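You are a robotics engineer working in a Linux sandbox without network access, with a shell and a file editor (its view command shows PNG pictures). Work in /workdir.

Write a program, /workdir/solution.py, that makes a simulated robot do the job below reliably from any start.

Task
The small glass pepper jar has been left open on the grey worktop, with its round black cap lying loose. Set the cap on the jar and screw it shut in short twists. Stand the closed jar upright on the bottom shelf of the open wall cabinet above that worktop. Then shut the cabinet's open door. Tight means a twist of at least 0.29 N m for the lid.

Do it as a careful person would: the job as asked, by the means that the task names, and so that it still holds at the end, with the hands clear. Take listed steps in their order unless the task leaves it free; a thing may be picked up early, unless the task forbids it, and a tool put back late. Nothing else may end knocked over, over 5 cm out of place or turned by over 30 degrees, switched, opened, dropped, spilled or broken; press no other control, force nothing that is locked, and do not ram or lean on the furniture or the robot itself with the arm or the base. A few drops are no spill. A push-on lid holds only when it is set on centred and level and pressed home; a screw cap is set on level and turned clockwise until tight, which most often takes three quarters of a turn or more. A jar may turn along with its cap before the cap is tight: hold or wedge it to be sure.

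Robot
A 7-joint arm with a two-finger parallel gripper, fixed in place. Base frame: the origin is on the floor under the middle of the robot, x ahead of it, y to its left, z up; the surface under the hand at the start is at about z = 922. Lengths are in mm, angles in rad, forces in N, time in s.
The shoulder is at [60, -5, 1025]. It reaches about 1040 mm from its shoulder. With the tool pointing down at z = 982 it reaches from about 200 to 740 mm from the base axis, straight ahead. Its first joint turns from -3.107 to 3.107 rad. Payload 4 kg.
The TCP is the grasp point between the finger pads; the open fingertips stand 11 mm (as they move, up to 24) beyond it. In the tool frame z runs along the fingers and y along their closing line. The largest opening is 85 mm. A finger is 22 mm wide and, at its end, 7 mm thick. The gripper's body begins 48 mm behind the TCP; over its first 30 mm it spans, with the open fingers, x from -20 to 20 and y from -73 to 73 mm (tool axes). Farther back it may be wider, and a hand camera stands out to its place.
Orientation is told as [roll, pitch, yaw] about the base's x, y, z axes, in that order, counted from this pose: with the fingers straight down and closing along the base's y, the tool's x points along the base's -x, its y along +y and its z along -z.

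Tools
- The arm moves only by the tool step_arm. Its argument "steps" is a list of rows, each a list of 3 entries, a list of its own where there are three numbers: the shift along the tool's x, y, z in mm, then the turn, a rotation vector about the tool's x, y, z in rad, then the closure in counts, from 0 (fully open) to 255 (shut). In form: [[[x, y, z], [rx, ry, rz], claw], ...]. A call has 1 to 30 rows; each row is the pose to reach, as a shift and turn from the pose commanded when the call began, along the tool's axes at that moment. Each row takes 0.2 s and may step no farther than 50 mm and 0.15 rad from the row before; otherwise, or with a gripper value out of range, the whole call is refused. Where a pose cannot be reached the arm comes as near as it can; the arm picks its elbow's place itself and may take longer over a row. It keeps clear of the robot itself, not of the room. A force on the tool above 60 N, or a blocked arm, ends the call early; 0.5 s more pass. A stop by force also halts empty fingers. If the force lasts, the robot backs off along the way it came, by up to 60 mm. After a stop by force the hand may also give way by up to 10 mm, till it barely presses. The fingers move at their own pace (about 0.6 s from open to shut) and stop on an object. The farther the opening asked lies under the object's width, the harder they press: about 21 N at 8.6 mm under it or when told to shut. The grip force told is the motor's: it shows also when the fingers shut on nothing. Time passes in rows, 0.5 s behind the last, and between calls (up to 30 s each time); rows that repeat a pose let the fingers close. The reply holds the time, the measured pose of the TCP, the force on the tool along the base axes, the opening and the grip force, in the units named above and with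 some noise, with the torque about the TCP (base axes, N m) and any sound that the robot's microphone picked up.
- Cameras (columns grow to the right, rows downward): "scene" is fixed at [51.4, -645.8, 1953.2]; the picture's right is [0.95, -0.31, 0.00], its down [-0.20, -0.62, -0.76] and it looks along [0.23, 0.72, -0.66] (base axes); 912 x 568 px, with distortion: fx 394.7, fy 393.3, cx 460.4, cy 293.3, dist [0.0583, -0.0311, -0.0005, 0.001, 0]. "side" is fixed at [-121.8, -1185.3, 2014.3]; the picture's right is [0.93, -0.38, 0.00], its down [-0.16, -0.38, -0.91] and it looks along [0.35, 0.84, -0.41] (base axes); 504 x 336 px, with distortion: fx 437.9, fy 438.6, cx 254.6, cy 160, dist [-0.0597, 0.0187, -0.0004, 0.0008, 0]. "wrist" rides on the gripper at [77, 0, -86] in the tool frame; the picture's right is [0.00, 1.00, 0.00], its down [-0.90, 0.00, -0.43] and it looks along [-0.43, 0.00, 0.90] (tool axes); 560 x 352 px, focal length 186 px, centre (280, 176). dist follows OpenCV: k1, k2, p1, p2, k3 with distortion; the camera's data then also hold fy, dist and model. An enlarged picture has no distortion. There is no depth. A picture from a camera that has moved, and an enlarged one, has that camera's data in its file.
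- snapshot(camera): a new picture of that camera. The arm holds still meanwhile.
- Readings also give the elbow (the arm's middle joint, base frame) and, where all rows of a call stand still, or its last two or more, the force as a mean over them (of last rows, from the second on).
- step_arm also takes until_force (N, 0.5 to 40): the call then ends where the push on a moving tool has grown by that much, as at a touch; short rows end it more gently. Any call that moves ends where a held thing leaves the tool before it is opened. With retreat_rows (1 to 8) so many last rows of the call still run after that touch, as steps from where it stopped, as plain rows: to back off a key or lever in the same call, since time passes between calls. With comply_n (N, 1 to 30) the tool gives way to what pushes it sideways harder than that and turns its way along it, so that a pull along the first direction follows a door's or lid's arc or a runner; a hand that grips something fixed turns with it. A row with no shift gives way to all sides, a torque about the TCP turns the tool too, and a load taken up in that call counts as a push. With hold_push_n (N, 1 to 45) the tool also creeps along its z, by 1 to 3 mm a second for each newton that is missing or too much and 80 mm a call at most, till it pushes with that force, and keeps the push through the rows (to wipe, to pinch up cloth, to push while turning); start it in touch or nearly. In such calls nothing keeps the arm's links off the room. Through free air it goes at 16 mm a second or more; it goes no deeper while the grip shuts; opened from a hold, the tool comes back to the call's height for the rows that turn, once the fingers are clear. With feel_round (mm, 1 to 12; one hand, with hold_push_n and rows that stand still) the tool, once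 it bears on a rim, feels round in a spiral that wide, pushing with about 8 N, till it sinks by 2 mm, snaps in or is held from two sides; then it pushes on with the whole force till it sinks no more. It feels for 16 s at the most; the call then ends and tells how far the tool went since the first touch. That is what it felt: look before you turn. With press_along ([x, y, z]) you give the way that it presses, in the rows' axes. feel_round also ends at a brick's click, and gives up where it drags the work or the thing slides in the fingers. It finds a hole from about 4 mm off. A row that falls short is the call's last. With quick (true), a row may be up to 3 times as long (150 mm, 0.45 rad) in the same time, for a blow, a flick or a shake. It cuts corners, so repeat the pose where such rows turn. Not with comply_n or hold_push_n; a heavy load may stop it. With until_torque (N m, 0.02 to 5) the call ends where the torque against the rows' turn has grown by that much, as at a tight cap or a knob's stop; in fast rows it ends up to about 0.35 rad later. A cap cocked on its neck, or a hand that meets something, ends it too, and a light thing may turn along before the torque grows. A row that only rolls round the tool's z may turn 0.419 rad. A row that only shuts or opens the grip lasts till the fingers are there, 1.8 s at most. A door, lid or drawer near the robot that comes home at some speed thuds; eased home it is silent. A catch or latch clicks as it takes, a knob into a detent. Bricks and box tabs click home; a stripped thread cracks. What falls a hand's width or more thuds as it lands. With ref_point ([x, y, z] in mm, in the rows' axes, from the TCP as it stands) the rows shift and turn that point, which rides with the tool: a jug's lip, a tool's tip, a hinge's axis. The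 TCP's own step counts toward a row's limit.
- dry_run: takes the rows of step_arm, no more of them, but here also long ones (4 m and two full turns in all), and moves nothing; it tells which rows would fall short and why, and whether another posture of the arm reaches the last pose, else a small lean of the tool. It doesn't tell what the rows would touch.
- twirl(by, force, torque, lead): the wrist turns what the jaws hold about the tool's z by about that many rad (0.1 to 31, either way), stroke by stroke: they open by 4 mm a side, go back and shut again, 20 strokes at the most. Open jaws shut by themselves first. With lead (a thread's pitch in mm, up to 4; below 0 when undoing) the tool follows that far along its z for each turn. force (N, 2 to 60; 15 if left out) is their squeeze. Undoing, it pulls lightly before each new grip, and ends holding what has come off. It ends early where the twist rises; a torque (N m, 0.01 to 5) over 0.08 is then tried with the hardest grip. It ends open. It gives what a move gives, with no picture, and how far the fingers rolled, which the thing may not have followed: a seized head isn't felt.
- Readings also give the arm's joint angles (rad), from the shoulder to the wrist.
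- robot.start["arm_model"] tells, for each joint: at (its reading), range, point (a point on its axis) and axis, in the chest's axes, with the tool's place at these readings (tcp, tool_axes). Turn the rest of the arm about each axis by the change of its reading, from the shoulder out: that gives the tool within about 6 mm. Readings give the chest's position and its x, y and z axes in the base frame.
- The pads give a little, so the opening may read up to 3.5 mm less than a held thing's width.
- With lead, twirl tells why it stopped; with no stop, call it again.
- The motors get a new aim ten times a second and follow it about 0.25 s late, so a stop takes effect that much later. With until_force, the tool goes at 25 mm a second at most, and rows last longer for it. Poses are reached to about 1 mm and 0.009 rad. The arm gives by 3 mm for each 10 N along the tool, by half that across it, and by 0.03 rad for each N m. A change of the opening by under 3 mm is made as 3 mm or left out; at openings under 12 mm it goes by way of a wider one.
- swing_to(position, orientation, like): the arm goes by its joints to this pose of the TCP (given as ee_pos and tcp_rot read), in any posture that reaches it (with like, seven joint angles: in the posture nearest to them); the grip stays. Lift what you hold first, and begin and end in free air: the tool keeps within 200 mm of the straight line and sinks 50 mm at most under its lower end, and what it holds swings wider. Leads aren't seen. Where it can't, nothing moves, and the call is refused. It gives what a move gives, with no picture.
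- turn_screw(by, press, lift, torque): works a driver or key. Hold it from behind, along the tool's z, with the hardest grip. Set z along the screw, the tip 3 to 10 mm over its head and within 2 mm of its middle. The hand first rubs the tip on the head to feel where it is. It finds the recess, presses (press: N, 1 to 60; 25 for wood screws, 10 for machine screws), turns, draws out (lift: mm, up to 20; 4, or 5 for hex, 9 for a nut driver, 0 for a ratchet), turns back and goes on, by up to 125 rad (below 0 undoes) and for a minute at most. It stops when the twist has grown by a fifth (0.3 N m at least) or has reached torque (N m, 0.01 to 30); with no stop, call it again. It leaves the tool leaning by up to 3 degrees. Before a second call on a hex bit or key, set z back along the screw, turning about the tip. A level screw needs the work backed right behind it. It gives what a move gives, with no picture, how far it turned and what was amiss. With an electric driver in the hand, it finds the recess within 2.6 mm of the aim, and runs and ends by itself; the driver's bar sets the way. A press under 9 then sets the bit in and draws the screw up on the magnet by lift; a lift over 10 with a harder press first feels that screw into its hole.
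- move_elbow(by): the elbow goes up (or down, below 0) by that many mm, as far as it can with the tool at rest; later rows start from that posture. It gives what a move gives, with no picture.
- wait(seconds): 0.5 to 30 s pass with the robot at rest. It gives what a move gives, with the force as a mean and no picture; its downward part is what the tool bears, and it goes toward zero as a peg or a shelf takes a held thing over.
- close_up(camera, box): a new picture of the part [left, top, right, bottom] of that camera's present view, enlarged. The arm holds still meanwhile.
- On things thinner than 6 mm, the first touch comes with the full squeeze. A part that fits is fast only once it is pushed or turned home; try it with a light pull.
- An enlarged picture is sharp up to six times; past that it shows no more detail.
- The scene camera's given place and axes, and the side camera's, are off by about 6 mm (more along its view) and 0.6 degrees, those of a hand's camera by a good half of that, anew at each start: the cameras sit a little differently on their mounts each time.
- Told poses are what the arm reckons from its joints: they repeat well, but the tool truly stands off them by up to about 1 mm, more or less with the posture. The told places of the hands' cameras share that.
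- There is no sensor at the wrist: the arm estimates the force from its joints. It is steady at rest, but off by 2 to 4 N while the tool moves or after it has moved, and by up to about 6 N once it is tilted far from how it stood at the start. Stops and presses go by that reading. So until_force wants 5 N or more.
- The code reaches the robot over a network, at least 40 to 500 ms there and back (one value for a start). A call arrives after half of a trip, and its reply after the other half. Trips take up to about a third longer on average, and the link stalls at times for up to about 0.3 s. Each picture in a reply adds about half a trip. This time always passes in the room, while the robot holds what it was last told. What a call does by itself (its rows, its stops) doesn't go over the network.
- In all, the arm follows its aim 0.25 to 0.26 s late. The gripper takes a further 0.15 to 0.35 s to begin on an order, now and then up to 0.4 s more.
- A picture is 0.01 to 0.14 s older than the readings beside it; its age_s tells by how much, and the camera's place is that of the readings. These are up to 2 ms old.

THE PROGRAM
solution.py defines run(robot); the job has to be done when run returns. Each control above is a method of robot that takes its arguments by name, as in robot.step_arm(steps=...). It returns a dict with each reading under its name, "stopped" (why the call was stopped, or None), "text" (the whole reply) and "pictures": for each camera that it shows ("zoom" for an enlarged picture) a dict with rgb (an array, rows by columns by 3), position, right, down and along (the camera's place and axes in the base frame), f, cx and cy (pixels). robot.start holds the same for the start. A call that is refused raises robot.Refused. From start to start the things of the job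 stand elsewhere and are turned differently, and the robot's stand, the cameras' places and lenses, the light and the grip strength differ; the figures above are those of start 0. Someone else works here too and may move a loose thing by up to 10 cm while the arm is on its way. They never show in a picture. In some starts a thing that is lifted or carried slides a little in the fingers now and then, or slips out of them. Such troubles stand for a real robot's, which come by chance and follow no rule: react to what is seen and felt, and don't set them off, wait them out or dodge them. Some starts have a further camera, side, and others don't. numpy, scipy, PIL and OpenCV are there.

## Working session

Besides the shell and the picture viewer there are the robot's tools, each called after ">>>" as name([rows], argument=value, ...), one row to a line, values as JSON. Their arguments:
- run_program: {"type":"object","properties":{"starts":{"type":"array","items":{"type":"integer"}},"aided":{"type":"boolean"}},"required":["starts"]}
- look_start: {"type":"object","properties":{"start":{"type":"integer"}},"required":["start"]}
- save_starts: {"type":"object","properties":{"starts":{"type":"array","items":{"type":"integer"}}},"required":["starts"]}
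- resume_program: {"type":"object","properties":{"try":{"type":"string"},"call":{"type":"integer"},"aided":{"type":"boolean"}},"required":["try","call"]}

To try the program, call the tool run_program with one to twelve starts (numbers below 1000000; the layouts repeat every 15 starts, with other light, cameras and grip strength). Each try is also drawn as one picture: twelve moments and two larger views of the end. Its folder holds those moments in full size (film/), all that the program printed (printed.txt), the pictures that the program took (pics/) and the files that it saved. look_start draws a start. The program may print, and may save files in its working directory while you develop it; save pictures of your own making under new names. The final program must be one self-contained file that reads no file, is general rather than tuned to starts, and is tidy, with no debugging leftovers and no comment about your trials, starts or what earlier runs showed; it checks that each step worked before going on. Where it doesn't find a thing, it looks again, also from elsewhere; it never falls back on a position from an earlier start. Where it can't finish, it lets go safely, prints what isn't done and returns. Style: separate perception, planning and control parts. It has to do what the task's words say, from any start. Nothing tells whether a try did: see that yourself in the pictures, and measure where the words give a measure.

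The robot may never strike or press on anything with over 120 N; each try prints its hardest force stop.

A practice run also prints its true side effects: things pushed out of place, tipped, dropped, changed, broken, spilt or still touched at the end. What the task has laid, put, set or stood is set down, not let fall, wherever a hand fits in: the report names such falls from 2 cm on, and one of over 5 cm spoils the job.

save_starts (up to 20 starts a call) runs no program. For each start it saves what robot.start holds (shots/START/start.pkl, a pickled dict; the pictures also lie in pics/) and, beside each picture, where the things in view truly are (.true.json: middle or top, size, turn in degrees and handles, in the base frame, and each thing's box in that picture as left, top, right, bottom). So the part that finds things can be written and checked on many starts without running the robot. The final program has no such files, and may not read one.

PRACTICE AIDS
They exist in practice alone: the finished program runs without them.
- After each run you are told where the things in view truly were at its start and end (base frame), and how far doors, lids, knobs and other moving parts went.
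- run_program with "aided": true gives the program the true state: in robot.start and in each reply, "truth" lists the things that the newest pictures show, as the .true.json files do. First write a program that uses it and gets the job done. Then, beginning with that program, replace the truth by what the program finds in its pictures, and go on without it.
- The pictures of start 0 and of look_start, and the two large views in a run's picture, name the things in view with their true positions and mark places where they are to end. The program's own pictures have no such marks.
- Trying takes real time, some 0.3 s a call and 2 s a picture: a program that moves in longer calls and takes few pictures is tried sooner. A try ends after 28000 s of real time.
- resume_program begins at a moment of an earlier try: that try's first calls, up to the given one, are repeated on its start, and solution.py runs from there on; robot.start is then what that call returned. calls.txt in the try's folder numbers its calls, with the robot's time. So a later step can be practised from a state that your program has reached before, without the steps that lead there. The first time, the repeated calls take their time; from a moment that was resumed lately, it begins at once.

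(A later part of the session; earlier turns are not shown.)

```bash
cd /workdir; cat src/p2_planning.py src/p3_control.py
```

```text
# ======================================================================================
# Planning
# ======================================================================================

# Boxes (x0, x1, y0, y1, z0, z1) in the kitchen frame.
FURNITURE = np.array([
    [WORKTOP_FRONT, 300, WORKTOP_RIGHT, WORKTOP_LEFT, 0, WORKTOP_Z],
    [280, 400, -1500, 1200, 0, 2400],                    # wall
    [-450, 300, 8, 800, 0, 940],                         # range
    [-370, 300, 170, 800, 0, 990],                       # what lies on it
    [-100, 300, 170, 800, 0, 1240],
    [190, 300, 8, 800, 0, 1170],                         # its back panel
    [110, 300, -1100, -760, 0, 1210],                    # far corner of the worktop
    [-2000, 300, -2000, 2000, 0, 905],                   # all that stands on the floor
    [20, 300, -556, 0, CABINET_Z, SHELF_Z],              # bottom shelf
    [190, 300, -556, 0, SHELF_Z, 1540],                  # crockery at its back
    [20, 300, -556, 0, 1630, DOOR_TOP],                  # upper shelves
    [0, 300, -18, 0, CABINET_Z, DOOR_TOP],               # left side
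    [0, 300, -1120, -556, CABINET_Z, DOOR_TOP],          # right half
    [-38, 0, -605, -575, 1425, 1560],                    # its handle
    [-10, 300, 0, 800, 1650, DOOR_TOP],                  # cabinet over the range
], float)

# Boxes in the coordinates of door_points: the leaf and its handle.
DOOR = np.array([[0, DOOR_WIDTH, -DOOR_THICKNESS, 0, CABINET_Z, DOOR_TOP],
                 [505, 530, 0, 40, 1422, 1555]], float)

# Boxes in the base frame: the robot's camera mast, its head, and the unseen room behind.
STAND = np.array([[-60, -15, 135, 175, 700, 1520],
                  [-65, 35, 105, 190, 1520, 1600],
                  [-2000, -350, -2000, 2000, 0, 2400]], float)

# Spheres (x, y, z, radius) in the tool frame that cover the hand and the open fingers.
HAND = np.array([[0, 0, -255, 50], [0, 0, -205, 50], [0, 0, -160, 52], [0, 0, -118, 48],
                 [0, 0, -82, 42], [60, 25, -165, 36], [60, -25, -165, 36], [77, 0, -95, 32],
                 [-42, 0, -110, 22], [0, 48, -62, 30], [0, -48, -62, 30]], float)
FINGERS = np.array([[0, 52, -25, 20], [0, -52, -25, 20], [0, 47, 0, 16], [0, -47, 0, 16]], float)


def box_distance(points, boxes):
    """Distance from each point to the nearest box, below zero inside one."""
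    gap = np.maximum(boxes[:, 0::2] - points[..., None, :], points[..., None, :] - boxes[:, 1::2])
    return (np.linalg.norm(np.maximum(gap, 0), axis=-1) + np.minimum(gap.max(-1), 0)).min(-1)


class Kinematics:
    """The arm's chain of joints. All methods take an array of postures, one to a row."""

    def __init__(self, start):
        model, chest = start["arm_model"], np.array(start["chest position"])
        self.zero, self.limits = np.array(model["at"]), np.array(model["range"])
        self.points = np.array(model["point"]) + chest
        self.axes = np.array(model["axis"]) / np.linalg.norm(model["axis"], axis=1)[:, None]
        self.tcp = np.array(model["tcp"]) + chest
        self.tool = Rotation.from_matrix(np.array(model["tool_axes"]).T).as_matrix()
        self.shoulder = np.array([*self.points[0, :2], self.points[1, 2]])

    def forward(self, q):
        """The tool's place and orientation, and a point and the axis of each joint."""
        rot, shift = np.tile(np.eye(3), (len(q), 1, 1)), np.zeros((len(q), 3))
        points, axes = [], []
        for i, (point, axis) in enumerate(zip(self.points, self.axes)):
            points.append(rot @ point + shift)
            axes.append(rot @ axis)
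            rot = rot @ turn(np.outer(q[:, i] - self.zero[i], axis))
            shift = points[-1] - rot @ point
        return rot @ self.tcp + shift, rot @ self.tool, np.stack(points, 1), np.stack(axes, 1)

    def pose(self, posture):
        pos, rot, _, _ = self.forward(posture[None])
        return Pose(pos[0], rot[0])

    def joints(self, posture):
        """The places of the shoulder, the elbow, the wrist and the tool."""
        pos, _, points, _ = self.forward(posture[None])
        return np.vstack([points[0, [1, 3, 5]], pos])

    def solve(self, q, pose, rounds, elbow_rise=None):
        """Bring postures to a pose by the least joint motion; also tells which got there.

        With elbow_rise, each round also raises the elbows by that much.
        """
        for _ in range(rounds):
            pos, rot, points, axes = self.forward(q)
            spin = Rotation.from_matrix(pose.rot @ rot.transpose(0, 2, 1)).as_rotvec()
            error = np.hstack([(pose.pos - pos) / 1000, spin])
            jacobian = np.concatenate([np.cross(axes, pos[:, None] - points) / 1000, axes], 2)
            if elbow_rise is not None:
                lever = np.cross(axes, points[:, 3:4] - points)[..., 2:] / 1000
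                jacobian = np.concatenate([jacobian, lever * (np.arange(7) < 3)[:, None]], 2)
                error = np.column_stack([error, elbow_rise / 1000])
            normal = jacobian.transpose(0, 2, 1) @ jacobian + 1e-5 * np.eye(error.shape[1])
            change = (jacobian @ np.linalg.solve(normal, error[..., None]))[..., 0]
            q = q + change / np.maximum(1, np.abs(change).max(1, keepdims=True) / 0.4)
        return q, np.linalg.norm(error[:, :6], axis=1) < 2e-3

    def freedom(self, q):
        """How far the joints are from their limits, and the elbow from being stretched out."""
        ends = np.minimum(q - self.limits[:, 0], self.limits[:, 1] - q).min(1)
        return np.minimum(ends, q[:, 3] - 0.25)

    def elbow_room(self, q):
        """swing_to keeps to a given posture only if its elbow is high: how much higher it is.

        An elbow that leans to the left has to be almost as high as it can get.
        """
        pos, _, points, _ = self.forward(q)
        axis, elbow = points[:, 5] - points[:, 1], points[:, 3] - points[:, 1]
        axis /= np.linalg.norm(axis, axis=1, keepdims=True)
        spoke = elbow - axis * (elbow * axis).sum(1, keepdims=True)
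        sag = np.linalg.norm(spoke, axis=1) * np.linalg.norm(axis[:, :2], axis=1) - spoke[:, 2]
        left = np.cross(axis, spoke)[:, 2] > 0
        room = points[:, 3, 2] - np.maximum(pos[:, 2] - 85, self.shoulder[2] + 135)
        return np.minimum(room, np.where(left, 20 - sag, np.inf))


class Planner:
    """Chooses postures and routes that keep the arm clear of the room."""

    def __init__(self, kinematics, kitchen):
        self.arm, self.kitchen = kinematics, kitchen
        self.random = np.random.default_rng(0)
        self.worktop_empty = False

    def clearance(self, q, door=None, things=None):
        """Least gap of the links and of the hand.

        At work, things lists (place, radius, height) of what is to be kept clear of, and the
        fingers are left out. On the way, the arm stays above all that may stand on the worktop.
        """
        pos, rot, points, _ = self.arm.forward(q)
        shoulder, elbow, wrist = points[:, 1], points[:, 3], points[:, 5]
        links = [shoulder + k * (elbow - shoulder) for k in (0.4, 0.55, 0.7, 0.85, 1.0)]
        links += [elbow + k * (wrist - elbow) for k in (0.2, 0.4, 0.6, 0.8, 1.0)]
        hand = np.vstack([HAND, FINGERS]) if things is None else HAND
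        centres = np.concatenate([np.stack(links, 1),
                                  pos[:, None] + hand[:, :3] @ rot.transpose(0, 2, 1)], 1)
        radii = np.r_[50, 50, 50, 55, 65, 55, 48, 48, 50, 55, hand[:, 3]]
        inside = self.kitchen.from_base(centres)
        door_axes = door_points(self.kitchen.door if door is None else door, np.eye(3))
        gaps = np.minimum(box_distance(inside, FURNITURE), box_distance(centres, STAND))
        gaps = np.minimum(gaps, box_distance(inside @ door_axes.T, DOOR))
        if things is None and not self.worktop_empty:
            gaps = np.minimum(gaps, box_distance(inside, FURNITURE[:1] + [30, 0, 0, -60, 0, 95]))
        for place, radius, height in things or ():
            aside = np.linalg.norm(centres[..., :2] - place[:2], axis=-1) - radius
            above = centres[..., 2] - WORKTOP_Z - height
            gaps = np.minimum(gaps, np.hypot(np.maximum(aside, 0), np.maximum(above, 0)))
        column = np.stack([shoulder - k * UP for k in (0, 70, 140)] + links[:2], 1)
        to_column = np.linalg.norm(centres[:, len(links):, None] - column[:, None], axis=-1).min(-1)
        gaps[:, len(links):] = np.minimum(gaps[:, len(links):], to_column - 75)
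        gaps -= radii
        return gaps[:, :len(links)].min(1), gaps[:, len(links):].min(1)

    def ease(self, q, door=None, things=()):
        """1 where there is ample room, 0 at a collision or a joint's end."""
        links, hand = self.clearance(q, door, things)
        return np.minimum.reduce([links / 50, hand / 8, self.arm.freedom(q) / 0.25, np.ones(len(q))])

    def rehearse(self, q, poses, things=(), doors=None):
        """Follow straight lines through the poses as step_arm does, from each posture.

        Gives the least ease on the way, and the last postures.
        """
        ease = np.ones(len(q))
        for i, goal in enumerate(poses):
            door = None if doors is None else doors[i]
            for pose in straight_line(poses[max(i - 1, 0)], goal, 40, 0.2):
                q, reached = self.arm.solve(q, pose, 3)
                ease = np.minimum(ease, np.where(reached, self.ease(q, door, things), -1))
        return ease, q

    def raise_elbow(self, q, pose, things=()):
        """Postures at the same pose that a swing can end in, and the least ease between."""
        rise, ease = np.maximum(-self.arm.elbow_room(q), 0), np.ones(len(q))
        for _ in range(8 if rise.any() else 0):
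            q, _ = self.arm.solve(q, pose, 1, rise / 8)
            q, _ = self.arm.solve(q, pose, 1)
            ease = np.minimum(ease, self.ease(q, None, things))
        return q, np.where(self.arm.elbow_room(q) > -10, ease, -1)

    def postures(self, pose, now):
        """A spread of postures that put the tool at the pose."""
        azimuth = bearing(pose.pos - 300 * pose.rot[:, 2] - self.arm.shoulder)
        swivel = np.repeat(np.linspace(-1.8, 1.8, 19), 3)
        seeds = np.zeros((len(swivel), 7))
        seeds[:, 0], seeds[:, 1], seeds[:, 2] = azimuth + swivel, 0.3 + 0.3 * swivel ** 2, swivel
        seeds[:, 3], seeds[:, 5] = 1.6, np.tile([1.2, -1.0, -0.3], 19)
        q, reached = self.arm.solve(np.vstack([seeds, now]), pose, 25)
        q = (q[reached] + np.pi) % (2 * np.pi) - np.pi
        flipped = q * [1, 1, 1, 1, 1, -1, 1] - np.pi * np.sign(q) * [0, 0, 0, 0, 1, 0, 1]
        q = np.vstack([q, flipped])
        return q[self.arm.freedom(q) > 0]

    def best_posture(self, poses, now, things=(), doors=None):
        """The posture at the first pose from which the others are best followed, and its ease."""
        q = self.postures(poses[0], now)
        if not len(q):
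            return None, -1.0
        ease, _ = self.rehearse(q, poses, things, doors)
        ease = np.minimum(ease, self.raise_elbow(q, poses[0], things)[1])
        awkward = np.abs(q[:, [2, 4, 6]]).sum(1) + 2 * (q[:, 1] < 0) + 3 * (self.arm.elbow_room(q) < 0)
        best = np.argmax(ease - 0.03 * np.abs(q - now).max(1) - 0.02 * awkward)
        return q[best], float(ease[best])

    def choose(self, options, now, things=(), doors=None):
        """The first list of poses that is followed with ease, else the best, and its posture."""
        best = None, None, 0.1
        for poses in options:
            posture, ease = self.best_posture(poses, now, things, doors)
            if ease > best[2] + 0.05:
                best = poses, posture, ease
            if ease > 0.8:
                break
        if best[0] is None:
            raise Trouble("the arm cannot get there")
        return best[:2]

    def route(self, start, goal):
        """Postures between which the arm can swing by its joints, ending at the goal."""
        ends = np.array([start, goal])

        def room(q):
            return np.array([np.minimum(*self.clearance(q)), self.arm.elbow_room(q) + 30])

        room_at_ends = room(ends)[:, None]

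        def clear(q):
            """Less room is asked near the ends of the way, if they have less themselves."""
            asked = room_at_ends - 3 + 50 * cdist(q[:, :6], ends[:, :6], "chebyshev")
            return (room(q) >= np.minimum(asked.min(2), 30)).all(0)

        def free(a, b):
            return clear(np.linspace(a, b, int(np.abs(b - a).max() / 0.03) + 2)).all()

        if free(start, goal):
            return [goal]
        found = []
        for spread in (0.4, 0.5, 0.6, 0.7, 0.8, 0.6, 0.8, 1.0):
            share = self.random.uniform(-0.2, 1.1, (2000, 1)) + self.random.normal(0, 0.2, (2000, 7))
            nodes = start + np.clip(share, 0, 1) * (goal - start)
            nodes += self.random.normal(0, spread, nodes.shape) * self.random.random((2000, 1))
            nodes = nodes[clear(nodes) & (self.arm.freedom(nodes) > 0.05)]
            path = self._shortest_path(np.vstack([ends, nodes]), clear, free)
            if path is not None:
                found.append(self._without_detours(path, free))
            if len(found) == 3:
                break
        if not found:
            raise Trouble("no free way for the arm")
        return min(found, key=lambda path: np.abs(np.diff([start] + path, axis=0))[:, :6].sum())

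    def _shortest_path(self, nodes, clear, free):
        """From the first node to the second, moving elbow, wrist and tool as little as can be."""
        pos, _, points, _ = self.arm.forward(nodes)
        marks = np.hstack([pos / 2, points[:, 3], points[:, 5], 150 * nodes])
        lengths = cdist(marks, marks)
        nearest = np.argsort(lengths, axis=1)[:, 1:11]
        linked = np.zeros(lengths.shape, bool)
        for column in nearest.T:
            linked[np.arange(len(nodes)), column] = clear((nodes + nodes[column]) / 2)
        linked[:2] = lengths[:2] < 300
        lengths *= linked | linked.T
        for _ in range(100):
            _, before = dijkstra(csr_matrix(lengths), indices=1, return_predecessors=True)
            if before[0] < 0:
                break
            path = [0]
            while path[-1] != 1:
                path.append(before[path[-1]])
            blocked = [(a, b) for a, b in zip(path, path[1:]) if not free(nodes[a], nodes[b])]
            if not blocked:
                return nodes[path]
            for a, b in blocked:
                lengths[a, b] = lengths[b, a] = 0
        return None

    @staticmethod
    def _without_detours(path, free):
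        short, i = [], 0
        while i < len(path) - 1:
            i = next(j for j in range(len(path) - 1, i, -1) if j == i + 1 or free(path[i], path[j]))
            short.append(path[i])
        return short


GRIP_HEIGHT, HIGH_GRIP = 62.0, 70.0
HOVER = 85.0
RIM_Z = WORKTOP_Z + JAR_HEIGHT
SURVEYS = [(-430, 0.95), (-230, 1.2), (-630, 1.2), (-560, 0.7), (-280, 0.7)]


def in_parts(route):
    """The postures along a route, after its first, at most about a radian apart."""
    for start, end in zip(route, route[1:]):
        count = int(np.abs((end - start) * [1, 1, 1, 1, 1, 1, 0.5]).max()) + 1
        yield from np.linspace(start, end, count + 1)[1:]


def survey_pose(kitchen, y, dip):
    """Where the wrist camera overlooks the worktop around this distance from the hinge."""
    return Pose(kitchen.to_base([-335, y, 1200]), tool_rot(kitchen.yaw, dip))


def side_approach(place, azimuth, dip, height=GRIP_HEIGHT):
    """Three poses that lead to a grip on a standing jar: from above, before it, at it."""
    grip = Pose(at_height(place, WORKTOP_Z + height), tool_rot(azimuth, dip))
    before = shifted(grip, -75 * heading(azimuth) + 25 * UP)
    return [shifted(before, 95 * UP), before, grip]


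def working_room(planner, places, cap):
    """How well a jar at these places can be capped from above: a gap in mm, below 0 if not.

    The elbow, about midway to the jar, needs room to sway toward the open door during a twist.
    """
    x, y, _ = planner.kitchen.from_base(np.c_[places, np.zeros(len(places))]).T
    shoulder_y = planner.kitchen.from_base(planner.arm.shoulder)[1]
    reach = np.linalg.norm(places - planner.arm.shoulder[:2], axis=1)
    gaps = [reach - 460, 585 - reach, x - WORKTOP_FRONT - 50, -110 - x, -150 - y,
            -530 - shoulder_y - y]
    if cap is not None:
        gaps.append(np.linalg.norm(places - cap, axis=1) - 105)
    return np.min(gaps, axis=0)


def work_spots(planner, jar, cap):
    """Places for capping the jar, first those that it gets to by a short way past the cap."""
    grid = np.mgrid[WORKTOP_FRONT:0:15, -800:-100:15].reshape(2, -1).T
    spots = planner.kitchen.to_base(np.c_[grid, np.zeros(len(grid))])[:, :2]
    room = working_room(planner, spots, cap)
    way = spots - jar
    length = np.linalg.norm(way, axis=1)
    cost = length - 4 * np.minimum(room, 30)
    if cap is not None:
        share = np.clip(way @ (cap - jar) / np.maximum(length, 1) ** 2, 0, 1)
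        passing = np.linalg.norm(jar + share[:, None] * way - cap, axis=1)
        cost += 20 * np.maximum(min(70, np.linalg.norm(cap - jar) - 1) - passing, 0)
    return spots[room > 8][np.argsort(cost[room > 8])]


def carry_options(planner, jar, spots):
    """Ways to take the jar by its side and bring it to one of the spots."""
    radial = bearing(jar - planner.arm.shoulder[:2])
    for spot in spots[:12:4]:
        swing = bearing(spot - planner.arm.shoulder[:2]) - radial
        for dip in (0.7, 0.5, 0.3):
            for aside in (0, -0.4, 0.4):
                yield (side_approach(jar, radial + aside, dip)
                       + side_approach(spot, radial + aside + swing, dip)[::-1])


def lying_approach(jar, yaw, dip):
    """Poses above, at and again above the lying jar. Held so, it is upright at that dip."""
    place = at_height(jar, WORKTOP_Z + 27) + (HIGH_GRIP - CLOSED_HEIGHT / 2) * heading(yaw)
    up_and_nearer = UP - 0.5 * heading(bearing(jar))
    return [Pose(place + rise * up_and_nearer, tool_rot(yaw, np.pi / 2 + dip))
            for rise in (120, 0, 160)]


def standing_options(planner, spots, dip):
    """Ways to bring the jar that was taken lying down on a spot, and to leave it there."""
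    for spot in spots[:12:4]:
        for aside in (0.8, -0.8, 0.5, -0.5):
            azimuth = bearing(spot - planner.arm.shoulder[:2]) + aside
            stand, *retreat = side_approach(spot, azimuth, dip, HIGH_GRIP)[::-1]
            yield [shifted(stand, 140 * UP), shifted(stand, 25 * UP), stand, *retreat]


def shelf_poses(kitchen, dip):
    """Three poses that bring the jar to its place on the shelf: before it, over it, at it."""
    stand = Pose(kitchen.to_base(SHELF_PLACE + GRIP_HEIGHT * UP), tool_rot(kitchen.yaw, dip))
    over = shifted(stand, 25 * UP)
    return [shifted(over, -170 * heading(kitchen.yaw)), over, stand]


def shelving_options(planner, jar):
    """Ways to take the closed jar by its side and stand it on the shelf."""
    for aside in (0, 0.3, -0.3, 0.6, -0.6, 0.8, -0.8, 1.0, -1.0):
        for dip in (0.2, 0.15):
            approach = side_approach(jar, bearing(jar - planner.arm.shoulder[:2]) + aside, dip)
            yield approach + [shifted(approach[-1], 60 * UP)] + shelf_poses(planner.kitchen, dip)


def hooking_poses(neck, azimuth, mouth_in_hand):
    """Poses that hook the low edge of the tilted cap over the neck and then level the cap.

    The neck nests in the cap's skirt, which centres the light jar.
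    """
    ahead_above_tilt = [(4, 8, .2), (4, 3, .2), (4, .7, .2), (4, .7, .2), (2, .7, .2), (0, .7, .2),
                        (-2, .7, .2), (-3.5, .5, .2), (-3.5, -.5, .2), (-3.5, -2, .2),
                        (-3.5, -2.5, .16), (-3.5, -3, .11), (-3, -4, .06), (-2.5, -4.5, .02),
                        (-1.5, -5, 0), (0, -6, 0)]
    poses = []
    for ahead, above, tilt in ahead_above_tilt:
        rot = tool_rot(azimuth, np.pi / 2 + tilt)
        mouth = at_height(neck, WORKTOP_Z + JAR_HEIGHT + above) + ahead * heading(azimuth)
        poses.append(Pose(mouth - rot @ mouth_in_hand, rot))
    return poses


def door_pose(kitchen, angle, gap, reach):
    """Fingers up, their tips this far off the door's outer face, just over its lower edge.

    They start at this reach from the hinge, and slide outward as the door shuts.
    """
    along, out, _ = door_points(angle, np.eye(3))
    shut = np.clip(1 - angle / (np.pi / 2), 0, 1)
    z = UP - (0.1 + 0.55 * shut) * out + (0.05 + 0.1 * shut) * along
    z /= np.linalg.norm(z)
    x = out - (out @ z) * z
    x /= np.linalg.norm(x)
    corner = door_points(angle, [reach + (460 - reach) * shut ** 3, gap, CABINET_Z + 30])
    return Pose(kitchen.to_base(corner + 11 * x - 22 * z),
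                kitchen.rot @ np.column_stack([x, np.cross(z, x), z]))


def door_path(kitchen, angles, reach, from_inside):
    """Poses that come up from under the open door to its outer face and follow it shut.

    From inside, they begin over the worktop, so that the arm passes the door in a straight move.
    """
    beside = door_pose(kitchen, angles[0], 50, reach)
    rot = turn(0.68 * kitchen.rot @ door_points(angles[0], [0, 1, 0])) @ beside.rot
    under = Pose(at_height(beside.pos + 285 * (rot[:, 2] - beside.rot[:, 2]), CABINET_Z - 48), rot)
    inside = Pose(kitchen.to_base([-60, -400, CABINET_Z - 58]), turn(-0.8 * UP) @ rot)
    return ([inside if from_inside else under, under, beside]
            + [door_pose(kitchen, angle, 0, reach) for angle in angles])


def way_out(kitchen, pose):
    """Poses that take the empty hand from its work to where the arm can swing."""
    inside = kitchen.from_base(pose.pos)
    if pose.rot[2, 2] > 0.5:
        return [shifted(pose, 60 * pose.rot[:, 0] - 20 * UP)]
    if inside[2] > CABINET_Z and inside[0] > -90:
        return [shifted(pose, (-90 - inside[0]) * heading(kitchen.yaw) + 10 * UP)]
    if inside[2] < RIM_Z + HOVER - 5:
        back = shifted(pose, -75 * pose.rot[:, 2] + 10 * UP)
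        return [back, shifted(back, max(RIM_Z + HOVER - back.pos[2], 0) * UP)]
    return []


# ======================================================================================
# Control
# ======================================================================================

OPEN, WIDE_OF_CAP, SHUT = 0, 75, 255
TOUCH = 6.0
STILL = (np.zeros(3), np.zeros(3))


class Hand:
    """The robot's controls, in terms of poses in the base frame."""

    def __init__(self, robot):
        self.robot, self.reading, self.claw = robot, robot.start, OPEN
        self.aim, self.clicks = self.pose, 0

    @property
    def pose(self):
        rot = Rotation.from_euler("xyz", self.reading["tcp_rot"]).as_matrix() @ TOOL_AT_ZERO
        return Pose(np.array(self.reading["ee_pos"], float), rot)

    @property
    def posture(self):
        return np.array(self.reading["joint angles"], float)

    @property
    def width(self):
        return self.reading["gripper_width"]

    @property
    def force(self):
        return np.array(self.reading["ft_force"], float)

    def step(self, rows, pressing=False, **options):
        """Run rows of (shift, turn) in the tool's axes. Tells whether an asked stop came.

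        The aim is the pose commanded. It is near the measured one, unless the tool is pressing.
        """
        steps = [[*np.array(row, float).tolist(), self.claw] for row in rows]
        self.reading = self.robot.step_arm(steps=steps, **options)
        why = self.reading["stopped"]
        self.clicks += "click" in self.reading["text"]
        shift, spin = rows[-1]
        aim = Pose(self.aim.pos + self.aim.rot @ shift, self.aim.rot @ turn(spin))
        if why or (not pressing and np.linalg.norm(self.pose.pos - aim.pos) > 2.5):
            aim = self.pose
        self.aim = aim if pressing else between(aim, self.pose, 0.2)
        if why and "asked" not in why:
            raise Trouble(why)
        return bool(why)

    def through(self, poses, **options):
        here = self.aim
        return self.step([(here.rot.T @ (pose.pos - here.pos), turn_between(here.rot, pose.rot))
                          for pose in poses], **options)

    def move(self, goal, pace=45.0):
        """Go straight to a pose, starting and ending gently. The pace is in mm a row."""
        here = self.aim
        shift, spin = goal.pos - here.pos, turn_between(here.rot, goal.rot)
        count = int(1.5 * max(np.linalg.norm(shift) / pace, np.linalg.norm(spin) / 0.14)) + 1
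        share = np.arange(1, count + 1) / count
        poses = [between(here, goal, k ** 2 * (3 - 2 * k)) for k in share]
        for first in range(0, count, 30):
            self.through(poses[first:first + 30])

    def settle(self, goal):
        """Go to a pose and correct what is left of the error."""
        self.move(goal)
        for _ in range(3):
            if (np.linalg.norm(self.aim.pos - goal.pos) < 0.3
                    and np.linalg.norm(turn_between(self.aim.rot, goal.rot)) < 0.005):
                break
            self.move(goal)

    def feel(self, shift, force=TOUCH, pace=3.0):
        """Go slowly by a shift until something is touched. Tells whether it was."""
        here = self.aim
        pace = max(pace, np.linalg.norm(shift) / 29)
        return self.through(straight_line(here, shifted(here, shift), pace, 1), until_force=force)

    def bear_down(self, push):
        """Bring the tool, step by step, to stand level and push straight down with this force."""
        for _ in range(20):
            if abs(self.force[2] - push) < 1.5:
                return
            rot = self.pose.rot
            shift = 0.09 * rot.T @ at_height(self.force, 0)
            shift[2] += np.clip(0.3 * (push - self.force[2]), -3, 4.5)
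            self.step([(shift, 0.7 * rot.T @ np.cross(rot[:, 2], -UP))], pressing=True)

    def twist(self, angle, rows, **options):
        """Roll the tool about its z, keeping up its push. Tells whether an asked stop came."""
        return self.step([(np.zeros(3), angle * k / rows * UP) for k in range(1, rows + 1)],
                         pressing=True, **options)

    def ease_off(self):
        """Take the push off, and all that the arm has given by, while the tool stays put."""
        self.move(self.pose, 6)

    def set_down(self, depth):
        """Lower what is held, by this much at most, till it bears twice at one height. Let go."""
        lowest, touches = self.pose.pos[2] - depth, [np.inf]
        while len(touches) < 3 or touches[-2] - touches[-1] > 2:
            if not self.feel((lowest - self.pose.pos[2]) * UP, pace=2):
                raise Trouble("what is held found nothing to stand on")
            touches.append(self.pose.pos[2])
        self.grip(OPEN)

    def grip(self, claw):
        self.claw = claw
        self.step([STILL] * 2)

    def holds(self, radius, leeway=3.0):
        """Whether the fingers are shut on a thing of this radius."""
        def fits():
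            return self.claw == SHUT and abs(self.width - (2 * radius - 0.5)) < leeway

        if fits() and self.reading["grip_force"] < 8:
            self.step([STILL])
        return fits()

    def swing(self, posture, pose):
        angles = Rotation.from_matrix(pose.rot @ TOOL_AT_ZERO).as_euler("xyz")
        self.reading = self.robot.swing_to(position=pose.pos.tolist(), orientation=angles.tolist(),
                                           like=posture.tolist())
        self.aim = between(pose, self.pose, 0.3)
        if self.reading["stopped"] or np.linalg.norm(self.pose.pos - pose.pos) > 15:
            raise Trouble(self.reading["stopped"] or "a swing fell short")

    def move_elbow(self, by):
        self.reading = self.robot.move_elbow(by=float(by))
        if self.reading["stopped"]:
            raise Trouble(self.reading["stopped"])
```

```bash
cd /workdir; cat src/p1a_view.py src/p1b_kitchen.py src/p1c_things.py src/p1d_eyes.py; cat dev/aid.py dev/rel.py
```

```text
# ======================================================================================
# Perception
# ======================================================================================

class View:
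    """A picture with its camera. A mount is the camera's shift and turn in its own axes.

    For the wrist camera, the gripper's opening tells what part of the picture the hand hides.
    """

    def __init__(self, picture, opening=None):
        self.opening = opening
        self.rgb = np.ascontiguousarray(picture["rgb"], np.uint8)
        self.told_position = np.array(picture["position"], float)
        axes = np.array([picture[name] for name in ("right", "down", "along")], float).T
        self.told_axes = Rotation.from_matrix(axes).as_matrix()
        self.focal = np.array([picture["f"], picture.get("fy", picture["f"])], float)
        self.centre = np.array([picture["cx"], picture["cy"]], float) - 0.5
        self.distortion = picture.get("dist")
        self.size = np.array(self.rgb.shape[1::-1])
        self.remount(np.zeros(6))

    def remount(self, mount):
        self.position = self.told_position + self.told_axes @ mount[:3]
        self.axes = self.told_axes @ turn(mount[3:])
        return self

    def project(self, points):
        """Pixels of points, pixels to a mm there, and which points are in the picture."""
        local = (points - self.position) @ self.axes
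        depth = np.maximum(local[..., 2], 1.0)
        flat = local[..., :2] / depth[..., None]
        seen = local[..., 2] > 20
        if self.distortion is not None:
            seen &= (np.abs(flat) < 0.65 * self.size / self.focal).all(-1)
            square = np.minimum((flat ** 2).sum(-1, keepdims=True), 4)
            flat = flat * (1 + self.distortion[0] * square + self.distortion[1] * square ** 2)
        if self.opening is not None:
            aside, down = np.abs(flat[..., 0]), flat[..., 1]
            past_fingers = down < 0.1 + 0.45 * np.maximum(aside - 0.6, 0)
            if self.opening > 55:
                seen &= past_fingers | ((aside < self.opening / 250) & (down < 0.6))
            else:
                seen &= past_fingers & ((down < 0) | (aside > 0.3))
        pixels = flat * self.focal + self.centre
        seen &= ((pixels > 2) & (pixels < self.size - 3)).all(-1)
        return pixels, self.focal[0] / depth, seen

    def at(self, image, pixels, *layer):
        """The values of an image of this view at the nearest pixels."""
        column, row = np.moveaxis(np.clip(pixels + 0.5, 0, self.size - 1).astype(int), -1, 0)
        return image[(*layer, row, column)]

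    @cached_property
    def slopes(self):
        """Change of the colours' logarithms per pixel, to the right and downward."""
        tone = cv2.GaussianBlur(np.log(self.rgb.astype(np.float32) + 25), (0, 0), 1.0)
        return [cv2.Sobel(tone, cv2.CV_32F, dx, 1 - dx) / 8 for dx in (1, 0)]

    @cached_property
    def edge_distances(self):
        """For twelve directions, each pixel's distance from an edge that runs so; then any."""
        right, down = self.slopes
        strongest = np.argmax(np.hypot(right, down), axis=2)[..., None]
        right, down = (np.take_along_axis(slope, strongest, 2)[..., 0] for slope in (right, down))
        level = max(4 * np.percentile(np.hypot(right, down), 25), 0.009)
        edges = cv2.Canny(*((1e4 * slope).astype(np.int16) for slope in (right, down)),
                          1e4 * level, 1.8e4 * level, L2gradient=True) > 0
        direction = np.arctan2(right, -down)
        masks = [edges & (np.abs(np.sin(direction - k * np.pi / 12)) < 0.25) for k in range(12)]
        return np.array([cv2.distanceTransform(np.uint8(~mask), cv2.DIST_L2, 5)
                         for mask in masks + [edges]])

    def edge_match(self, lines, tolerance):
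        """For points along lines: 1 on an edge that runs their way, 0 a tolerance (mm) away."""
        pixels, scale, seen = self.project(lines)
        way = np.gradient(pixels, axis=-2)
        layer = np.rint(np.arctan2(way[..., 1], way[..., 0]) * 12 / np.pi).astype(int) % 12
        distance = self.at(self.edge_distances, pixels, layer)
        return np.maximum(1 - distance / (1 + tolerance * scale), 0), seen


def lines(ends, count):
    ends = np.array(ends, float)
    return np.linspace(ends[:, 0], ends[:, 1], count, axis=1)


# Straight edges in the kitchen frame, and lines across the worktop that are free of edges.
WORKTOP_EDGES = lines([[(WORKTOP_FRONT, 0, WORKTOP_Z), (WORKTOP_FRONT, -300, WORKTOP_Z)],
                       [(WORKTOP_FRONT, -300, WORKTOP_Z), (WORKTOP_FRONT, -800, WORKTOP_Z)],
                       [(-335, WORKTOP_LEFT, WORKTOP_Z), (-100, WORKTOP_LEFT, WORKTOP_Z)],
                       [(-80, WORKTOP_LEFT, WORKTOP_Z), (260, WORKTOP_LEFT, WORKTOP_Z)]], 10)
ROOM_EDGES = lines([[(305, 0, WORKTOP_Z), (305, -1000, WORKTOP_Z)],
                    [(322, 0, 1022), (322, -1000, 1022)],
                    [(10, -10, CABINET_Z), (10, -10, 1900)],
                    [(0, -556, CABINET_Z), (0, -556, 1900)],
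                    [(0, -556, CABINET_Z), (0, -1110, CABINET_Z)],
                    [(22, -30, SHELF_Z), (22, -500, SHELF_Z)],
                    [(25, -30, 1650), (25, -500, 1650)],
                    [(-30, -590, 1445), (-30, -590, 1535)]], 10)
WORKTOP_INSIDE = lines([[(-315, -22, WORKTOP_Z), (-315, -700, WORKTOP_Z)],
                        [(-315, -22, WORKTOP_Z), (0, -22, WORKTOP_Z)]], 10)


def placed(points, places):
    """Points of the kitchen frame in the base frame, for each place (x, y, yaw) of that frame."""
    rots = turn(np.outer(places[:, 2], UP))
    origins = np.c_[places[:, :2], np.zeros(len(places))]
    return np.einsum("nij,lpj->nlpi", rots, points) + origins[:, None, None]


def kitchen_scores(views, places, tolerance):
    """How well the furniture's edges fit the pictures, for each place of the kitchen frame."""
    scores = np.zeros(len(places))
    for first in range(0, len(places), 4000):
        some, score = places[first:first + 4000], scores[first:first + 4000]
        edges = placed(np.vstack([WORKTOP_EDGES, ROOM_EDGES]), some)
        inside = placed(WORKTOP_INSIDE, some)
        for view in views:
            if view.opening is not None:
                match, seen = view.edge_match(edges[:, :len(WORKTOP_EDGES)], tolerance)
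                score += 2 * ((match - 0.15) * seen).sum((1, 2))
                pixels, scale, seen = view.project(inside)
                score -= ((view.at(view.edge_distances[-1], pixels) < 12 * scale) & seen).sum((1, 2))
            else:
                match, seen = view.edge_match(edges, max(tolerance, 25))
                score += ((match - 0.3) * seen).sum((1, 2))
    return scores


def refine_kitchen(views, place):
    """The best place of the kitchen frame near a given one, and its score."""
    steps = np.mgrid[-3:4, -3:4, -3:4].reshape(3, -1).T
    pivot = np.array([[[-200.0, -300.0, 0.0]]])
    for step, tolerance in ((8, 18), (3, 8), (1, 5)):
        places = place + steps * [step, step, step / 700]
        middle = placed(pivot, places * [0, 0, 1])[:, 0, 0, :2]
        places[:, :2] -= middle - middle.mean(0)
        scores = kitchen_scores(views, places, tolerance)
        place = places[np.argmax(scores)]
    return place, scores.max()


def search_kitchen(views):
    """The place of the kitchen frame, among all that have the robot stand before the worktop."""
    stands = np.mgrid[-1000:-500:25, -900:200:25, -1.6:1.6:0.05].reshape(3, -1).T
    origins = -(turn(np.outer(stands[:, 2], UP)) @ (stands * [1, 1, 0])[..., None])[..., 0]
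    places = np.c_[origins[:, :2], stands[:, 2]]
    scores, found = kitchen_scores(views, places, 40), []
    for _ in range(6):
        best = np.argmax(scores)
        found.append(refine_kitchen(views, places[best]))
        scores[(np.abs(places - places[best]) < [45, 45, 0.12]).all(1)] = -np.inf
    return max(found, key=lambda pair: pair[1])


def behind_arm(view, points, joints):
    """Which points lie in the picture where the arm does, given the places of its joints."""
    mask = np.zeros(view.rgb.shape[:2], np.uint8)
    pixels, scale, _ = view.project(joints)
    cv2.polylines(mask, [np.int32(pixels)], False, 1, int(min(140 * scale.max(), 200)))
    return view.at(mask, view.project(points)[0]) > 0


def door_angle(views, kitchen, joints):
    """How far the door stands open, by the slope of its lower edge.

    Where the arm hides that edge, or the door is nearly shut, the angle known so far is kept.
    """
    angles = np.radians(np.arange(30, 106))
    scores = -100 * np.minimum(np.abs(angles - kitchen.door), 0.1)
    for view in views:
        for i, angle in enumerate(angles):
            outside = kitchen.from_base(view.position) @ door_points(angle, [0, 1, 0]) > 0
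            edge = np.linspace((15, 0, CABINET_Z), (DOOR_WIDTH, 0, CABINET_Z), 60)
            edge[:, 1] = 0 if outside else -DOOR_THICKNESS
            edges = kitchen.to_base(door_points(angle, edge))
            edges = edges + np.arange(-30, 31, 1.5)[:, None, None] * UP
            match, seen = view.edge_match(edges, 2.5)
            scores[i] += ((match - 0.15) * (seen & ~behind_arm(view, edges, joints))).sum(1).max()
    return angles[np.argmax(scores)] if scores.max() > 15 else kitchen.door


def solid(*rings):
    """Points on a convex solid of revolution, given by rings of (radius, height)."""
    round_ = np.linspace(0, 2 * np.pi, 90, endpoint=False)
    return np.vstack([np.c_[r * np.cos(round_), r * np.sin(round_), np.full(90, z)] for r, z in rings])


CAP = [solid((19.5, 0), (19.5, 16), (19.1, 17.2), (18, 18))]
JAR_BODY = solid((19, 0), (21.5, 3), (21.5, 72), (19, 79))
OPEN_JAR = [JAR_BODY, solid((17, 82), (17, 100))]
CLOSED_JAR = [JAR_BODY, CAP[0] + (CLOSED_HEIGHT - CAP_HEIGHT) * UP]


def lying_jar(yaw):
    """The closed jar on its side, around its middle, with its cap toward the yaw."""
    rot = turn(np.pi / 2 * np.cross(UP, heading(yaw)))
    return [(part - CLOSED_HEIGHT / 2 * UP) @ rot.T + JAR_RADIUS * UP for part in CLOSED_JAR]


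def outline(view, shape, place, spacing):
    """Points of a shape that lie on its outline in a view, and the outward normals there."""
    hulls, points, normals = [], [], []
    for part in shape:
        pixels, scale, _ = view.project(part + place)
        loop = cv2.convexHull(np.float32(pixels), returnPoints=False)[:, 0]
        loop = np.r_[loop, loop[0]]
        sides = np.diff(pixels[loop], axis=0)
        run = np.r_[0, np.cumsum(np.linalg.norm(sides, axis=1))]
        marks = np.arange(0, run[-1], max(spacing * scale.mean(), run[-1] / 200))
        points.append(np.column_stack([np.interp(marks, run, column) for column in part[loop].T]))
        side = sides[np.searchsorted(run, marks, "right") - 1]
        normals.append(side[:, ::-1] * [1, -1] / np.linalg.norm(side, axis=1, keepdims=True))
        hulls.append(np.float32(pixels[loop]))
    owners = np.concatenate([np.full(len(some), k) for k, some in enumerate(points)])
    points, normals = np.vstack(points), np.vstack(normals)
    outside = [all(k == owner or cv2.pointPolygonTest(hull, tuple(pixel), False) < 0
                   for k, hull in enumerate(hulls))
               for owner, pixel in zip(owners, view.project(points + place)[0])]
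    return points[outside], normals[outside]


def outermost_edges(view, pixels, normals, reach):
    """The outermost crisp edge within reach of each pixel along its normal, and if there is one."""
    offsets = np.arange(np.ceil(reach) + 1, -np.ceil(reach) - 1.1, -0.5)
    columns, rows = np.float32(pixels.T[..., None] + normals.T[..., None] * offsets)
    right, down = (cv2.remap(slope, columns, rows, cv2.INTER_LINEAR) for slope in view.slopes)
    slope = np.abs((right * normals[:, :1, None] + down * normals[:, 1:, None]).mean(2))
    before, middle, after = slope[:, :-2], slope[:, 1:-1], slope[:, 2:]
    peaks = (middle > before) & (middle >= after) & (middle > np.maximum(0.3 * middle.max(1, keepdims=True), 0.03))
    first = np.arange(len(pixels)), np.argmax(peaks, axis=1)
    bend = np.minimum(before[first] - 2 * middle[first] + after[first], -1e-9)
    offset = offsets[1:-1][first[1]] - 0.25 * np.clip((before[first] - after[first]) / bend, -1, 1)
    return pixels + offset[:, None] * normals, peaks.any(1)


MOUNT_SPREAD = np.array([3.0, 3.0, 6.0, 0.006, 0.006, 0.006])


def fit_outline(views, shape, place, mount, spread, keep=None):
    """Fit a shape's outline to close views. Gives its place, the mount and the share that fits.

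    The spread tells how far place (three numbers) and mount (six) may be off; 0 holds one fixed.
    keep picks the points of the outline that can be seen.
    """
    guess, change = np.r_[place, mount], np.zeros(9)
    for reach in (6.0, 3.0, 1.5, 1.0):
        state, marks, count = guess + change * spread, [], 0
        for view in views:
            points, normals = outline(view.remount(state[3:]), shape, state[:3], 1.2)
            pixels, scale, seen = view.project(points + state[:3])
            if keep is not None:
                seen &= keep(points)
            edges, found = outermost_edges(view, pixels, normals, reach * scale.mean())
            found &= seen
            marks.append((view, points[found], normals[found] / scale[found, None], edges[found]))
            count += seen.sum()

        def misfit(change):
            state = guess + change * spread
            gaps = [((view.remount(state[3:]).project(points + state[:3])[0] - edges) * normals).sum(1)
                    for view, points, normals, edges in marks]
            return np.concatenate(gaps)

        def robust_misfit(change):
            gaps, soft = misfit(change), reach / 5
            return np.r_[np.sign(gaps) * soft * np.sqrt(np.log1p((gaps / soft) ** 2)), 0.5 * change]

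        change = optimize.least_squares(robust_misfit, change).x
    state = guess + change * spread
    return state[:3], state[3:], (np.abs(misfit(change)) < 0.6).sum() / max(count, 1)


def outline_scores(view, shape, places, keep=None):
    """For each place, what share of a shape's outline shows as a crisp edge if it stands there."""
    scores = np.zeros(len(places))
    right, down = (slope.mean(2) for slope in view.slopes)
    cells = np.unique(np.round(places / 50), axis=0, return_inverse=True)[1].ravel()
    for cell in np.unique(cells[view.project(places)[2] | view.project(places + shape[-1].mean(0))[2]]):
        some = cells == cell
        points, normals = outline(view, shape, places[some].mean(0), 4.0)
        if keep is not None:
            points, normals = points[keep(points)], normals[keep(points)]
        pixels, _, seen = view.project(points + places[some, None])
        across = view.at(right, pixels) * normals[:, 0] + view.at(down, pixels) * normals[:, 1]
        along = view.at(down, pixels) * normals[:, 0] - view.at(right, pixels) * normals[:, 1]
        edge = across / 0.09 if len(shape) == 1 else np.abs(across) / 0.04
        edge = np.clip(edge, 0, 1) * np.abs(across) ** 2 / (across ** 2 + 2 * along ** 2 + 1e-9)
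        scores[some] = (edge * seen).sum(1) / np.maximum(seen.sum(1), 0.75 * len(points))
    return scores


def best_lying_jar(views, places, yaws):
    """The middle, yaw and score of the lying jar that fits best, with its cap at one of the places."""
    for view in views:
        grey = view.rgb.mean(2)
        pixels, _, seen = view.project(places + JAR_RADIUS * UP)
        level = np.percentile(view.at(grey, pixels[seen]), 75) if seen.any() else 0
        places = places[seen & (view.at(ndimage.minimum_filter(grey, 3), pixels) < 0.5 * level)]
    best = None, None, 0.0
    for yaw in yaws if len(places) else ():
        middles = places - (CLOSED_HEIGHT - CAP_HEIGHT) / 2 * heading(yaw)
        scores = np.mean([outline_scores(view, lying_jar(yaw), middles) for view in views], axis=0)
        if scores.max() > best[2]:
            best = middles[np.argmax(scores)], yaw, scores.max()
    return best


def behind_jar(view, points, jar):
    """Which points are hidden by the jar, or lie in it."""
    heights = np.linspace(0, CLOSED_HEIGHT, 9) + WORKTOP_Z
    share = (heights[:, None] - view.position[2]) / (points[:, 2] - view.position[2])
    passing = view.position[:2] + share[..., None] * (points[:, :2] - view.position[:2])
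    return (np.linalg.norm(passing - jar, axis=-1) < JAR_RADIUS).any(0)


class Eyes:
    """Takes pictures and finds the kitchen, the jar and the cap in them."""

    def __init__(self, robot):
        self.robot, self.mount, self.calibrated = robot, np.zeros(6), False
        self.fixed_cameras = [name for name in robot.start["pictures"] if name != "wrist"]
        self.kitchen, self.kitchen_views = None, []

    def look(self, opening):
        picture = self.robot.snapshot(camera="wrist")["pictures"]["wrist"]
        return View(picture, opening).remount(self.mount)

    def look_closer(self, view, points):
        """An enlarged picture of the part of a wrist view that holds these points."""
        pixels, scale, _ = view.project(points)
        low, high = pixels.min(0) - 14 * scale.max(), pixels.max(0) + 14 * scale.max()
        box = np.r_[np.clip(low, 0, view.size - 30), np.clip(high, 30, view.size)]
        reply = self.robot.close_up(camera="wrist", box=box.astype(int).tolist())
        return View(reply["pictures"]["zoom"], view.opening).remount(self.mount)

    def look_from_afar(self):
        return [View(self.robot.snapshot(camera=name)["pictures"][name])
                for name in self.fixed_cameras]

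    # ---- the kitchen

    def find_kitchen(self, view, joints):
        """The kitchen's place and its door's angle, or None."""
        fixed = self.look_from_afar()
        place, score = search_kitchen(fixed + [view])
        print("  kitchen", place, score)
        if score < 45:
            return None
        self.kitchen, self.kitchen_views = Kitchen(*place), [view]
        self.kitchen.door = door_angle(fixed, self.kitchen, joints)
        return self.kitchen

    def refine_kitchen(self, view):
        """Improve the kitchen's place with one more wrist view of the worktop."""
        kitchen = self.kitchen
        self.kitchen_views = [seen.remount(self.mount) for seen in self.kitchen_views[-2:] + [view]]
        place, _ = refine_kitchen(self.kitchen_views, np.r_[kitchen.origin[:2], kitchen.yaw])
        kitchen.place(*place)

    def refine_door(self, joints):
        self.kitchen.door = door_angle(self.look_from_afar(), self.kitchen, joints)
        print("  door", np.degrees(self.kitchen.door))

    def door_is_shut(self, view):
        """Whether the door's handle is seen where a shut door has it."""
        handle = door_points(0, np.linspace((517, 32, 1450), (517, 32, 1530), 20))
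        match, seen = view.edge_match(self.kitchen.to_base(handle), 25)
        print("  handle", (match * seen).mean())
        return (match * seen).mean() > 0.4

    # ---- things on the worktop

    def worktop(self, step):
        """A grid of places on the worktop, but for its far corner, where other things stand."""
        grid = np.mgrid[WORKTOP_FRONT + 10:WORKTOP_BACK - 10:step, -1000:-10:step, 0:1]
        grid = grid.reshape(3, -1).T + WORKTOP_Z * UP
        return self.kitchen.to_base(grid[(grid[:, 0] < 70) | (grid[:, 1] > -740)])

    def spot(self, view, shape, near=None, jar=None):
        """Where a shape stands on the worktop, or None.

        It is first sought near a given place, and never where the jar hides the worktop.
        """
        places = self.worktop(2)
        if jar is not None:
            places = places[~behind_jar(view, places + CAP_HEIGHT / 2 * UP, jar)]
        areas = [places]
        if near is not None:
            areas.insert(0, places[np.linalg.norm(places[:, :2] - near, axis=1) < 40])
        for places in areas:
            scores = outline_scores(view, shape, places)
            print("    spot", len(shape), scores.max(initial=0).round(2))
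            if scores.max(initial=0) > (0.75 if shape is CAP else 0.62):
                return places[np.argmax(scores), :2]
        return None

    def spot_closed_jar(self, views):
        """The closed jar's place, or None, and the yaw of its cap if it lies on its side."""
        places = self.worktop(2)
        standing = np.mean([outline_scores(view, CLOSED_JAR, places) for view in views], axis=0)
        place, yaw, lying = best_lying_jar(views, self.worktop(3), np.arange(36) * np.pi / 18)
        print("  closed", places[np.argmax(standing)], standing.max().round(2), place, yaw, round(lying, 2))
        if max(standing.max(), lying) < 0.62:
            return None, None
        return (place[:2], yaw) if lying > standing.max() else (places[np.argmax(standing), :2], None)

    def locate_lying_jar(self, view, near):
        """The exact place of the closed jar on its side, and the yaw of its cap."""
        places = self.worktop(2)
        places = places[np.linalg.norm(places[:, :2] - near, axis=1) < 90]
        place, yaw, score = best_lying_jar([view], places, np.arange(72) * np.pi / 36)
        print("  lying", place, np.degrees(yaw), round(score, 2))
        if score < 0.6:
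            raise Trouble("the lying jar is not in sight")
        return place[:2], yaw

    def locate_jar(self, view, shape, near):
        """The exact place of the jar on the worktop."""
        place = self.spot(view, shape, near)
        if place is None:
            raise Trouble("the jar is not in sight")
        place = at_height(place, WORKTOP_Z)
        close = self.look_closer(view, np.vstack(shape) + place)
        steep = (view.position - place)[2] > np.linalg.norm((view.position - place)[:2])
        spread = np.r_[20, 20, 0 if steep else 2, 0, 0, 0 if self.calibrated else 6, 0, 0, 0]
        place, _, share = fit_outline([close], shape, place, self.mount, spread)
        print("  jar", place, round(share, 2))
        if share < 0.3:
            raise Trouble("the jar's outline does not fit")
        return place[:2]

    def locate_cap(self, view, near, jar, earlier):
        """The exact place of the cap on the worktop.

        The close view is added to the earlier ones; together they tell how the camera sits.
        """
        place = self.spot(view, CAP, near, jar)
        if place is None:
            raise Trouble("the cap is not in sight")
        place = at_height(place, WORKTOP_Z)
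        earlier.append(self.look_closer(view, CAP[0] + place))
        views = earlier[-1:] if self.calibrated else earlier
        spread = np.r_[20, 20, 0, np.zeros(6) if self.calibrated else MOUNT_SPREAD]
        place, mount, share = fit_outline(views, CAP, place, self.mount, spread)
        print("  cap", place, mount[:3], np.degrees(mount[3:]), round(share, 2))
        if share < 0.8:
            raise Trouble("the cap's outline does not fit")
        self.mount, self.calibrated = mount, self.calibrated or len(views) == 4
        return place[:2]

    # ---- things elsewhere

    def cap_on_jar(self, view, jar):
        """Whether the cap is on top of the jar."""
        grid = np.mgrid[-8:9, -8:9, CLOSED_HEIGHT - CAP_HEIGHT:JAR_HEIGHT + 3:2].reshape(3, -1).T
        return outline_scores(view, CAP, at_height(jar, WORKTOP_Z) + grid).max() > 0.75

    def cap_in_hand(self, view, tool):
        """Where the mouth of the held cap is, in the tool's axes."""
        def between_fingers(points):
            return np.abs(points @ tool.rot[:, 1]) < 15

        place = tool.pos + tool.rot @ CAP_IN_HAND
        close = self.look_closer(view, CAP[0] + place)
        close.opening = None
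        places = place + np.mgrid[-14:14.1:0.5, 0:1, -14:14.1:0.5].reshape(3, -1).T @ tool.rot.T
        scores = outline_scores(close, CAP, places, between_fingers)
        best = np.argmax(scores - 0.005 * np.linalg.norm(places - place, axis=1))
        place, _, share = fit_outline([close], CAP, places[best], self.mount,
                                      np.r_[2, 2, 2, np.zeros(6)], between_fingers)
        print("  held", tool.rot.T @ (place - tool.pos), scores[best].round(2), round(share, 2))
        return tool.rot.T @ (place - tool.pos)

    def jar_on_shelf(self, view):
        """Whether the closed jar stands upright on the shelf, clear of the door."""
        grid = np.mgrid[-50:41:2, -30:31:2, -6:7:2].reshape(3, -1).T
        scores = outline_scores(view, CLOSED_JAR, self.kitchen.to_base(SHELF_PLACE + grid))
        print("  on shelf", scores.max(), grid[np.argmax(scores)])
        return scores.max() > 0.55




# ---------------- development only
import json, traceback
np.set_printoptions(suppress=True,precision=2,linewidth=200)
class Spy:
    def __init__(s,robot):
        s._r=robot; s.start=robot.start; s.Refused=robot.Refused; s.n=0; s.truth={}; s.log=open('log.txt','w'); _LOG[:]=[s.log]; s.keep(robot.start)
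    def keep(s,r):
        for t in r.get('truth',[]) or []: s.truth[t['name']]=t
    def __getattr__(s,name):
        def call(**k):
            import inspect
            who='/'.join([f.function for f in inspect.stack()[1:6] if f.function not in('step','through','run','<listcomp>','<module>')][:3][::-1])
            s.n+=1
            try: r=getattr(s._r,name)(**k)
            except s.Refused as e:
                print(s.n,who,name,'REFUSED',e,'want',np.array(k.get('like',[])),file=s.log,flush=True); raise
            s.keep(r)
            if 'ee_pos' in r:
                extra=[x for x in r['text'].split('\n') if x.split(':')[0] not in ('clock','ee_pos','tcp_rot','ft_force','moment','gripper_width','grip_force','joint angles','elbow',"joints allow a turn about the tool's z of",'chest position','chest axes')]
                print(s.n,who,'t',r['clock'],'p',r['ee_pos'],'F',r['ft_force'],'M',r['moment'],'w',r['gripper_width'],r['grip_force'],'q',np.array(r['joint angles']),('want %s'%np.array(k['like'])) if 'like' in k else '',' '.join(extra)[:110],file=s.log,flush=True)
            else:
                T={t['name']:t for t in r.get('truth',[]) or []}
                print(s.n,who,name,k.get('camera'),*[(n,T[n]['centre'],T[n]['yaw'],T[n]['tilt']) for n in ('spice jar','lid') if n in T],T.get('near wall cabinet left door',{}).get('now',''),file=s.log,flush=True)
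            return r
        return call
_print=print
def print(*a,**k):
    if 'file' in k or not str(a[0]).startswith('  '): _print(*a,**k)
    if 'file' not in k and _LOG: _print('#',*a,file=_LOG[0],flush=True)
_LOG=[]
_run=run
def run(robot):
    try: _run(Spy(robot))
    except Exception: print(traceback.format_exc()[-700:])
import sys,re
for run in sys.argv[1:]:
    out=[];last=None
    for l in open(run+'/log.txt'):
        m=re.search(r"^(\d+) (\S+) snapshot.*'spice jar', \[(.*?)\], (\S+), (\d+)\) \('lid', \[(.*?)\], (\S+), (\d+)\)",l)
        if m:
            j=eval(m[3]);c=eval(m[6])
            if abs(j[0]-c[0])+abs(j[1]-c[1])<25 and c[2]-j[2]<135:
                x=(round((float(m[7])-float(m[4])+180)%360-180),round(c[2]-j[2]))
                if x!=last or 'follow' in m[2]: out.append('%s:%s/%s'%(m[1],*x))
                last=x
    print(run,*out)
```

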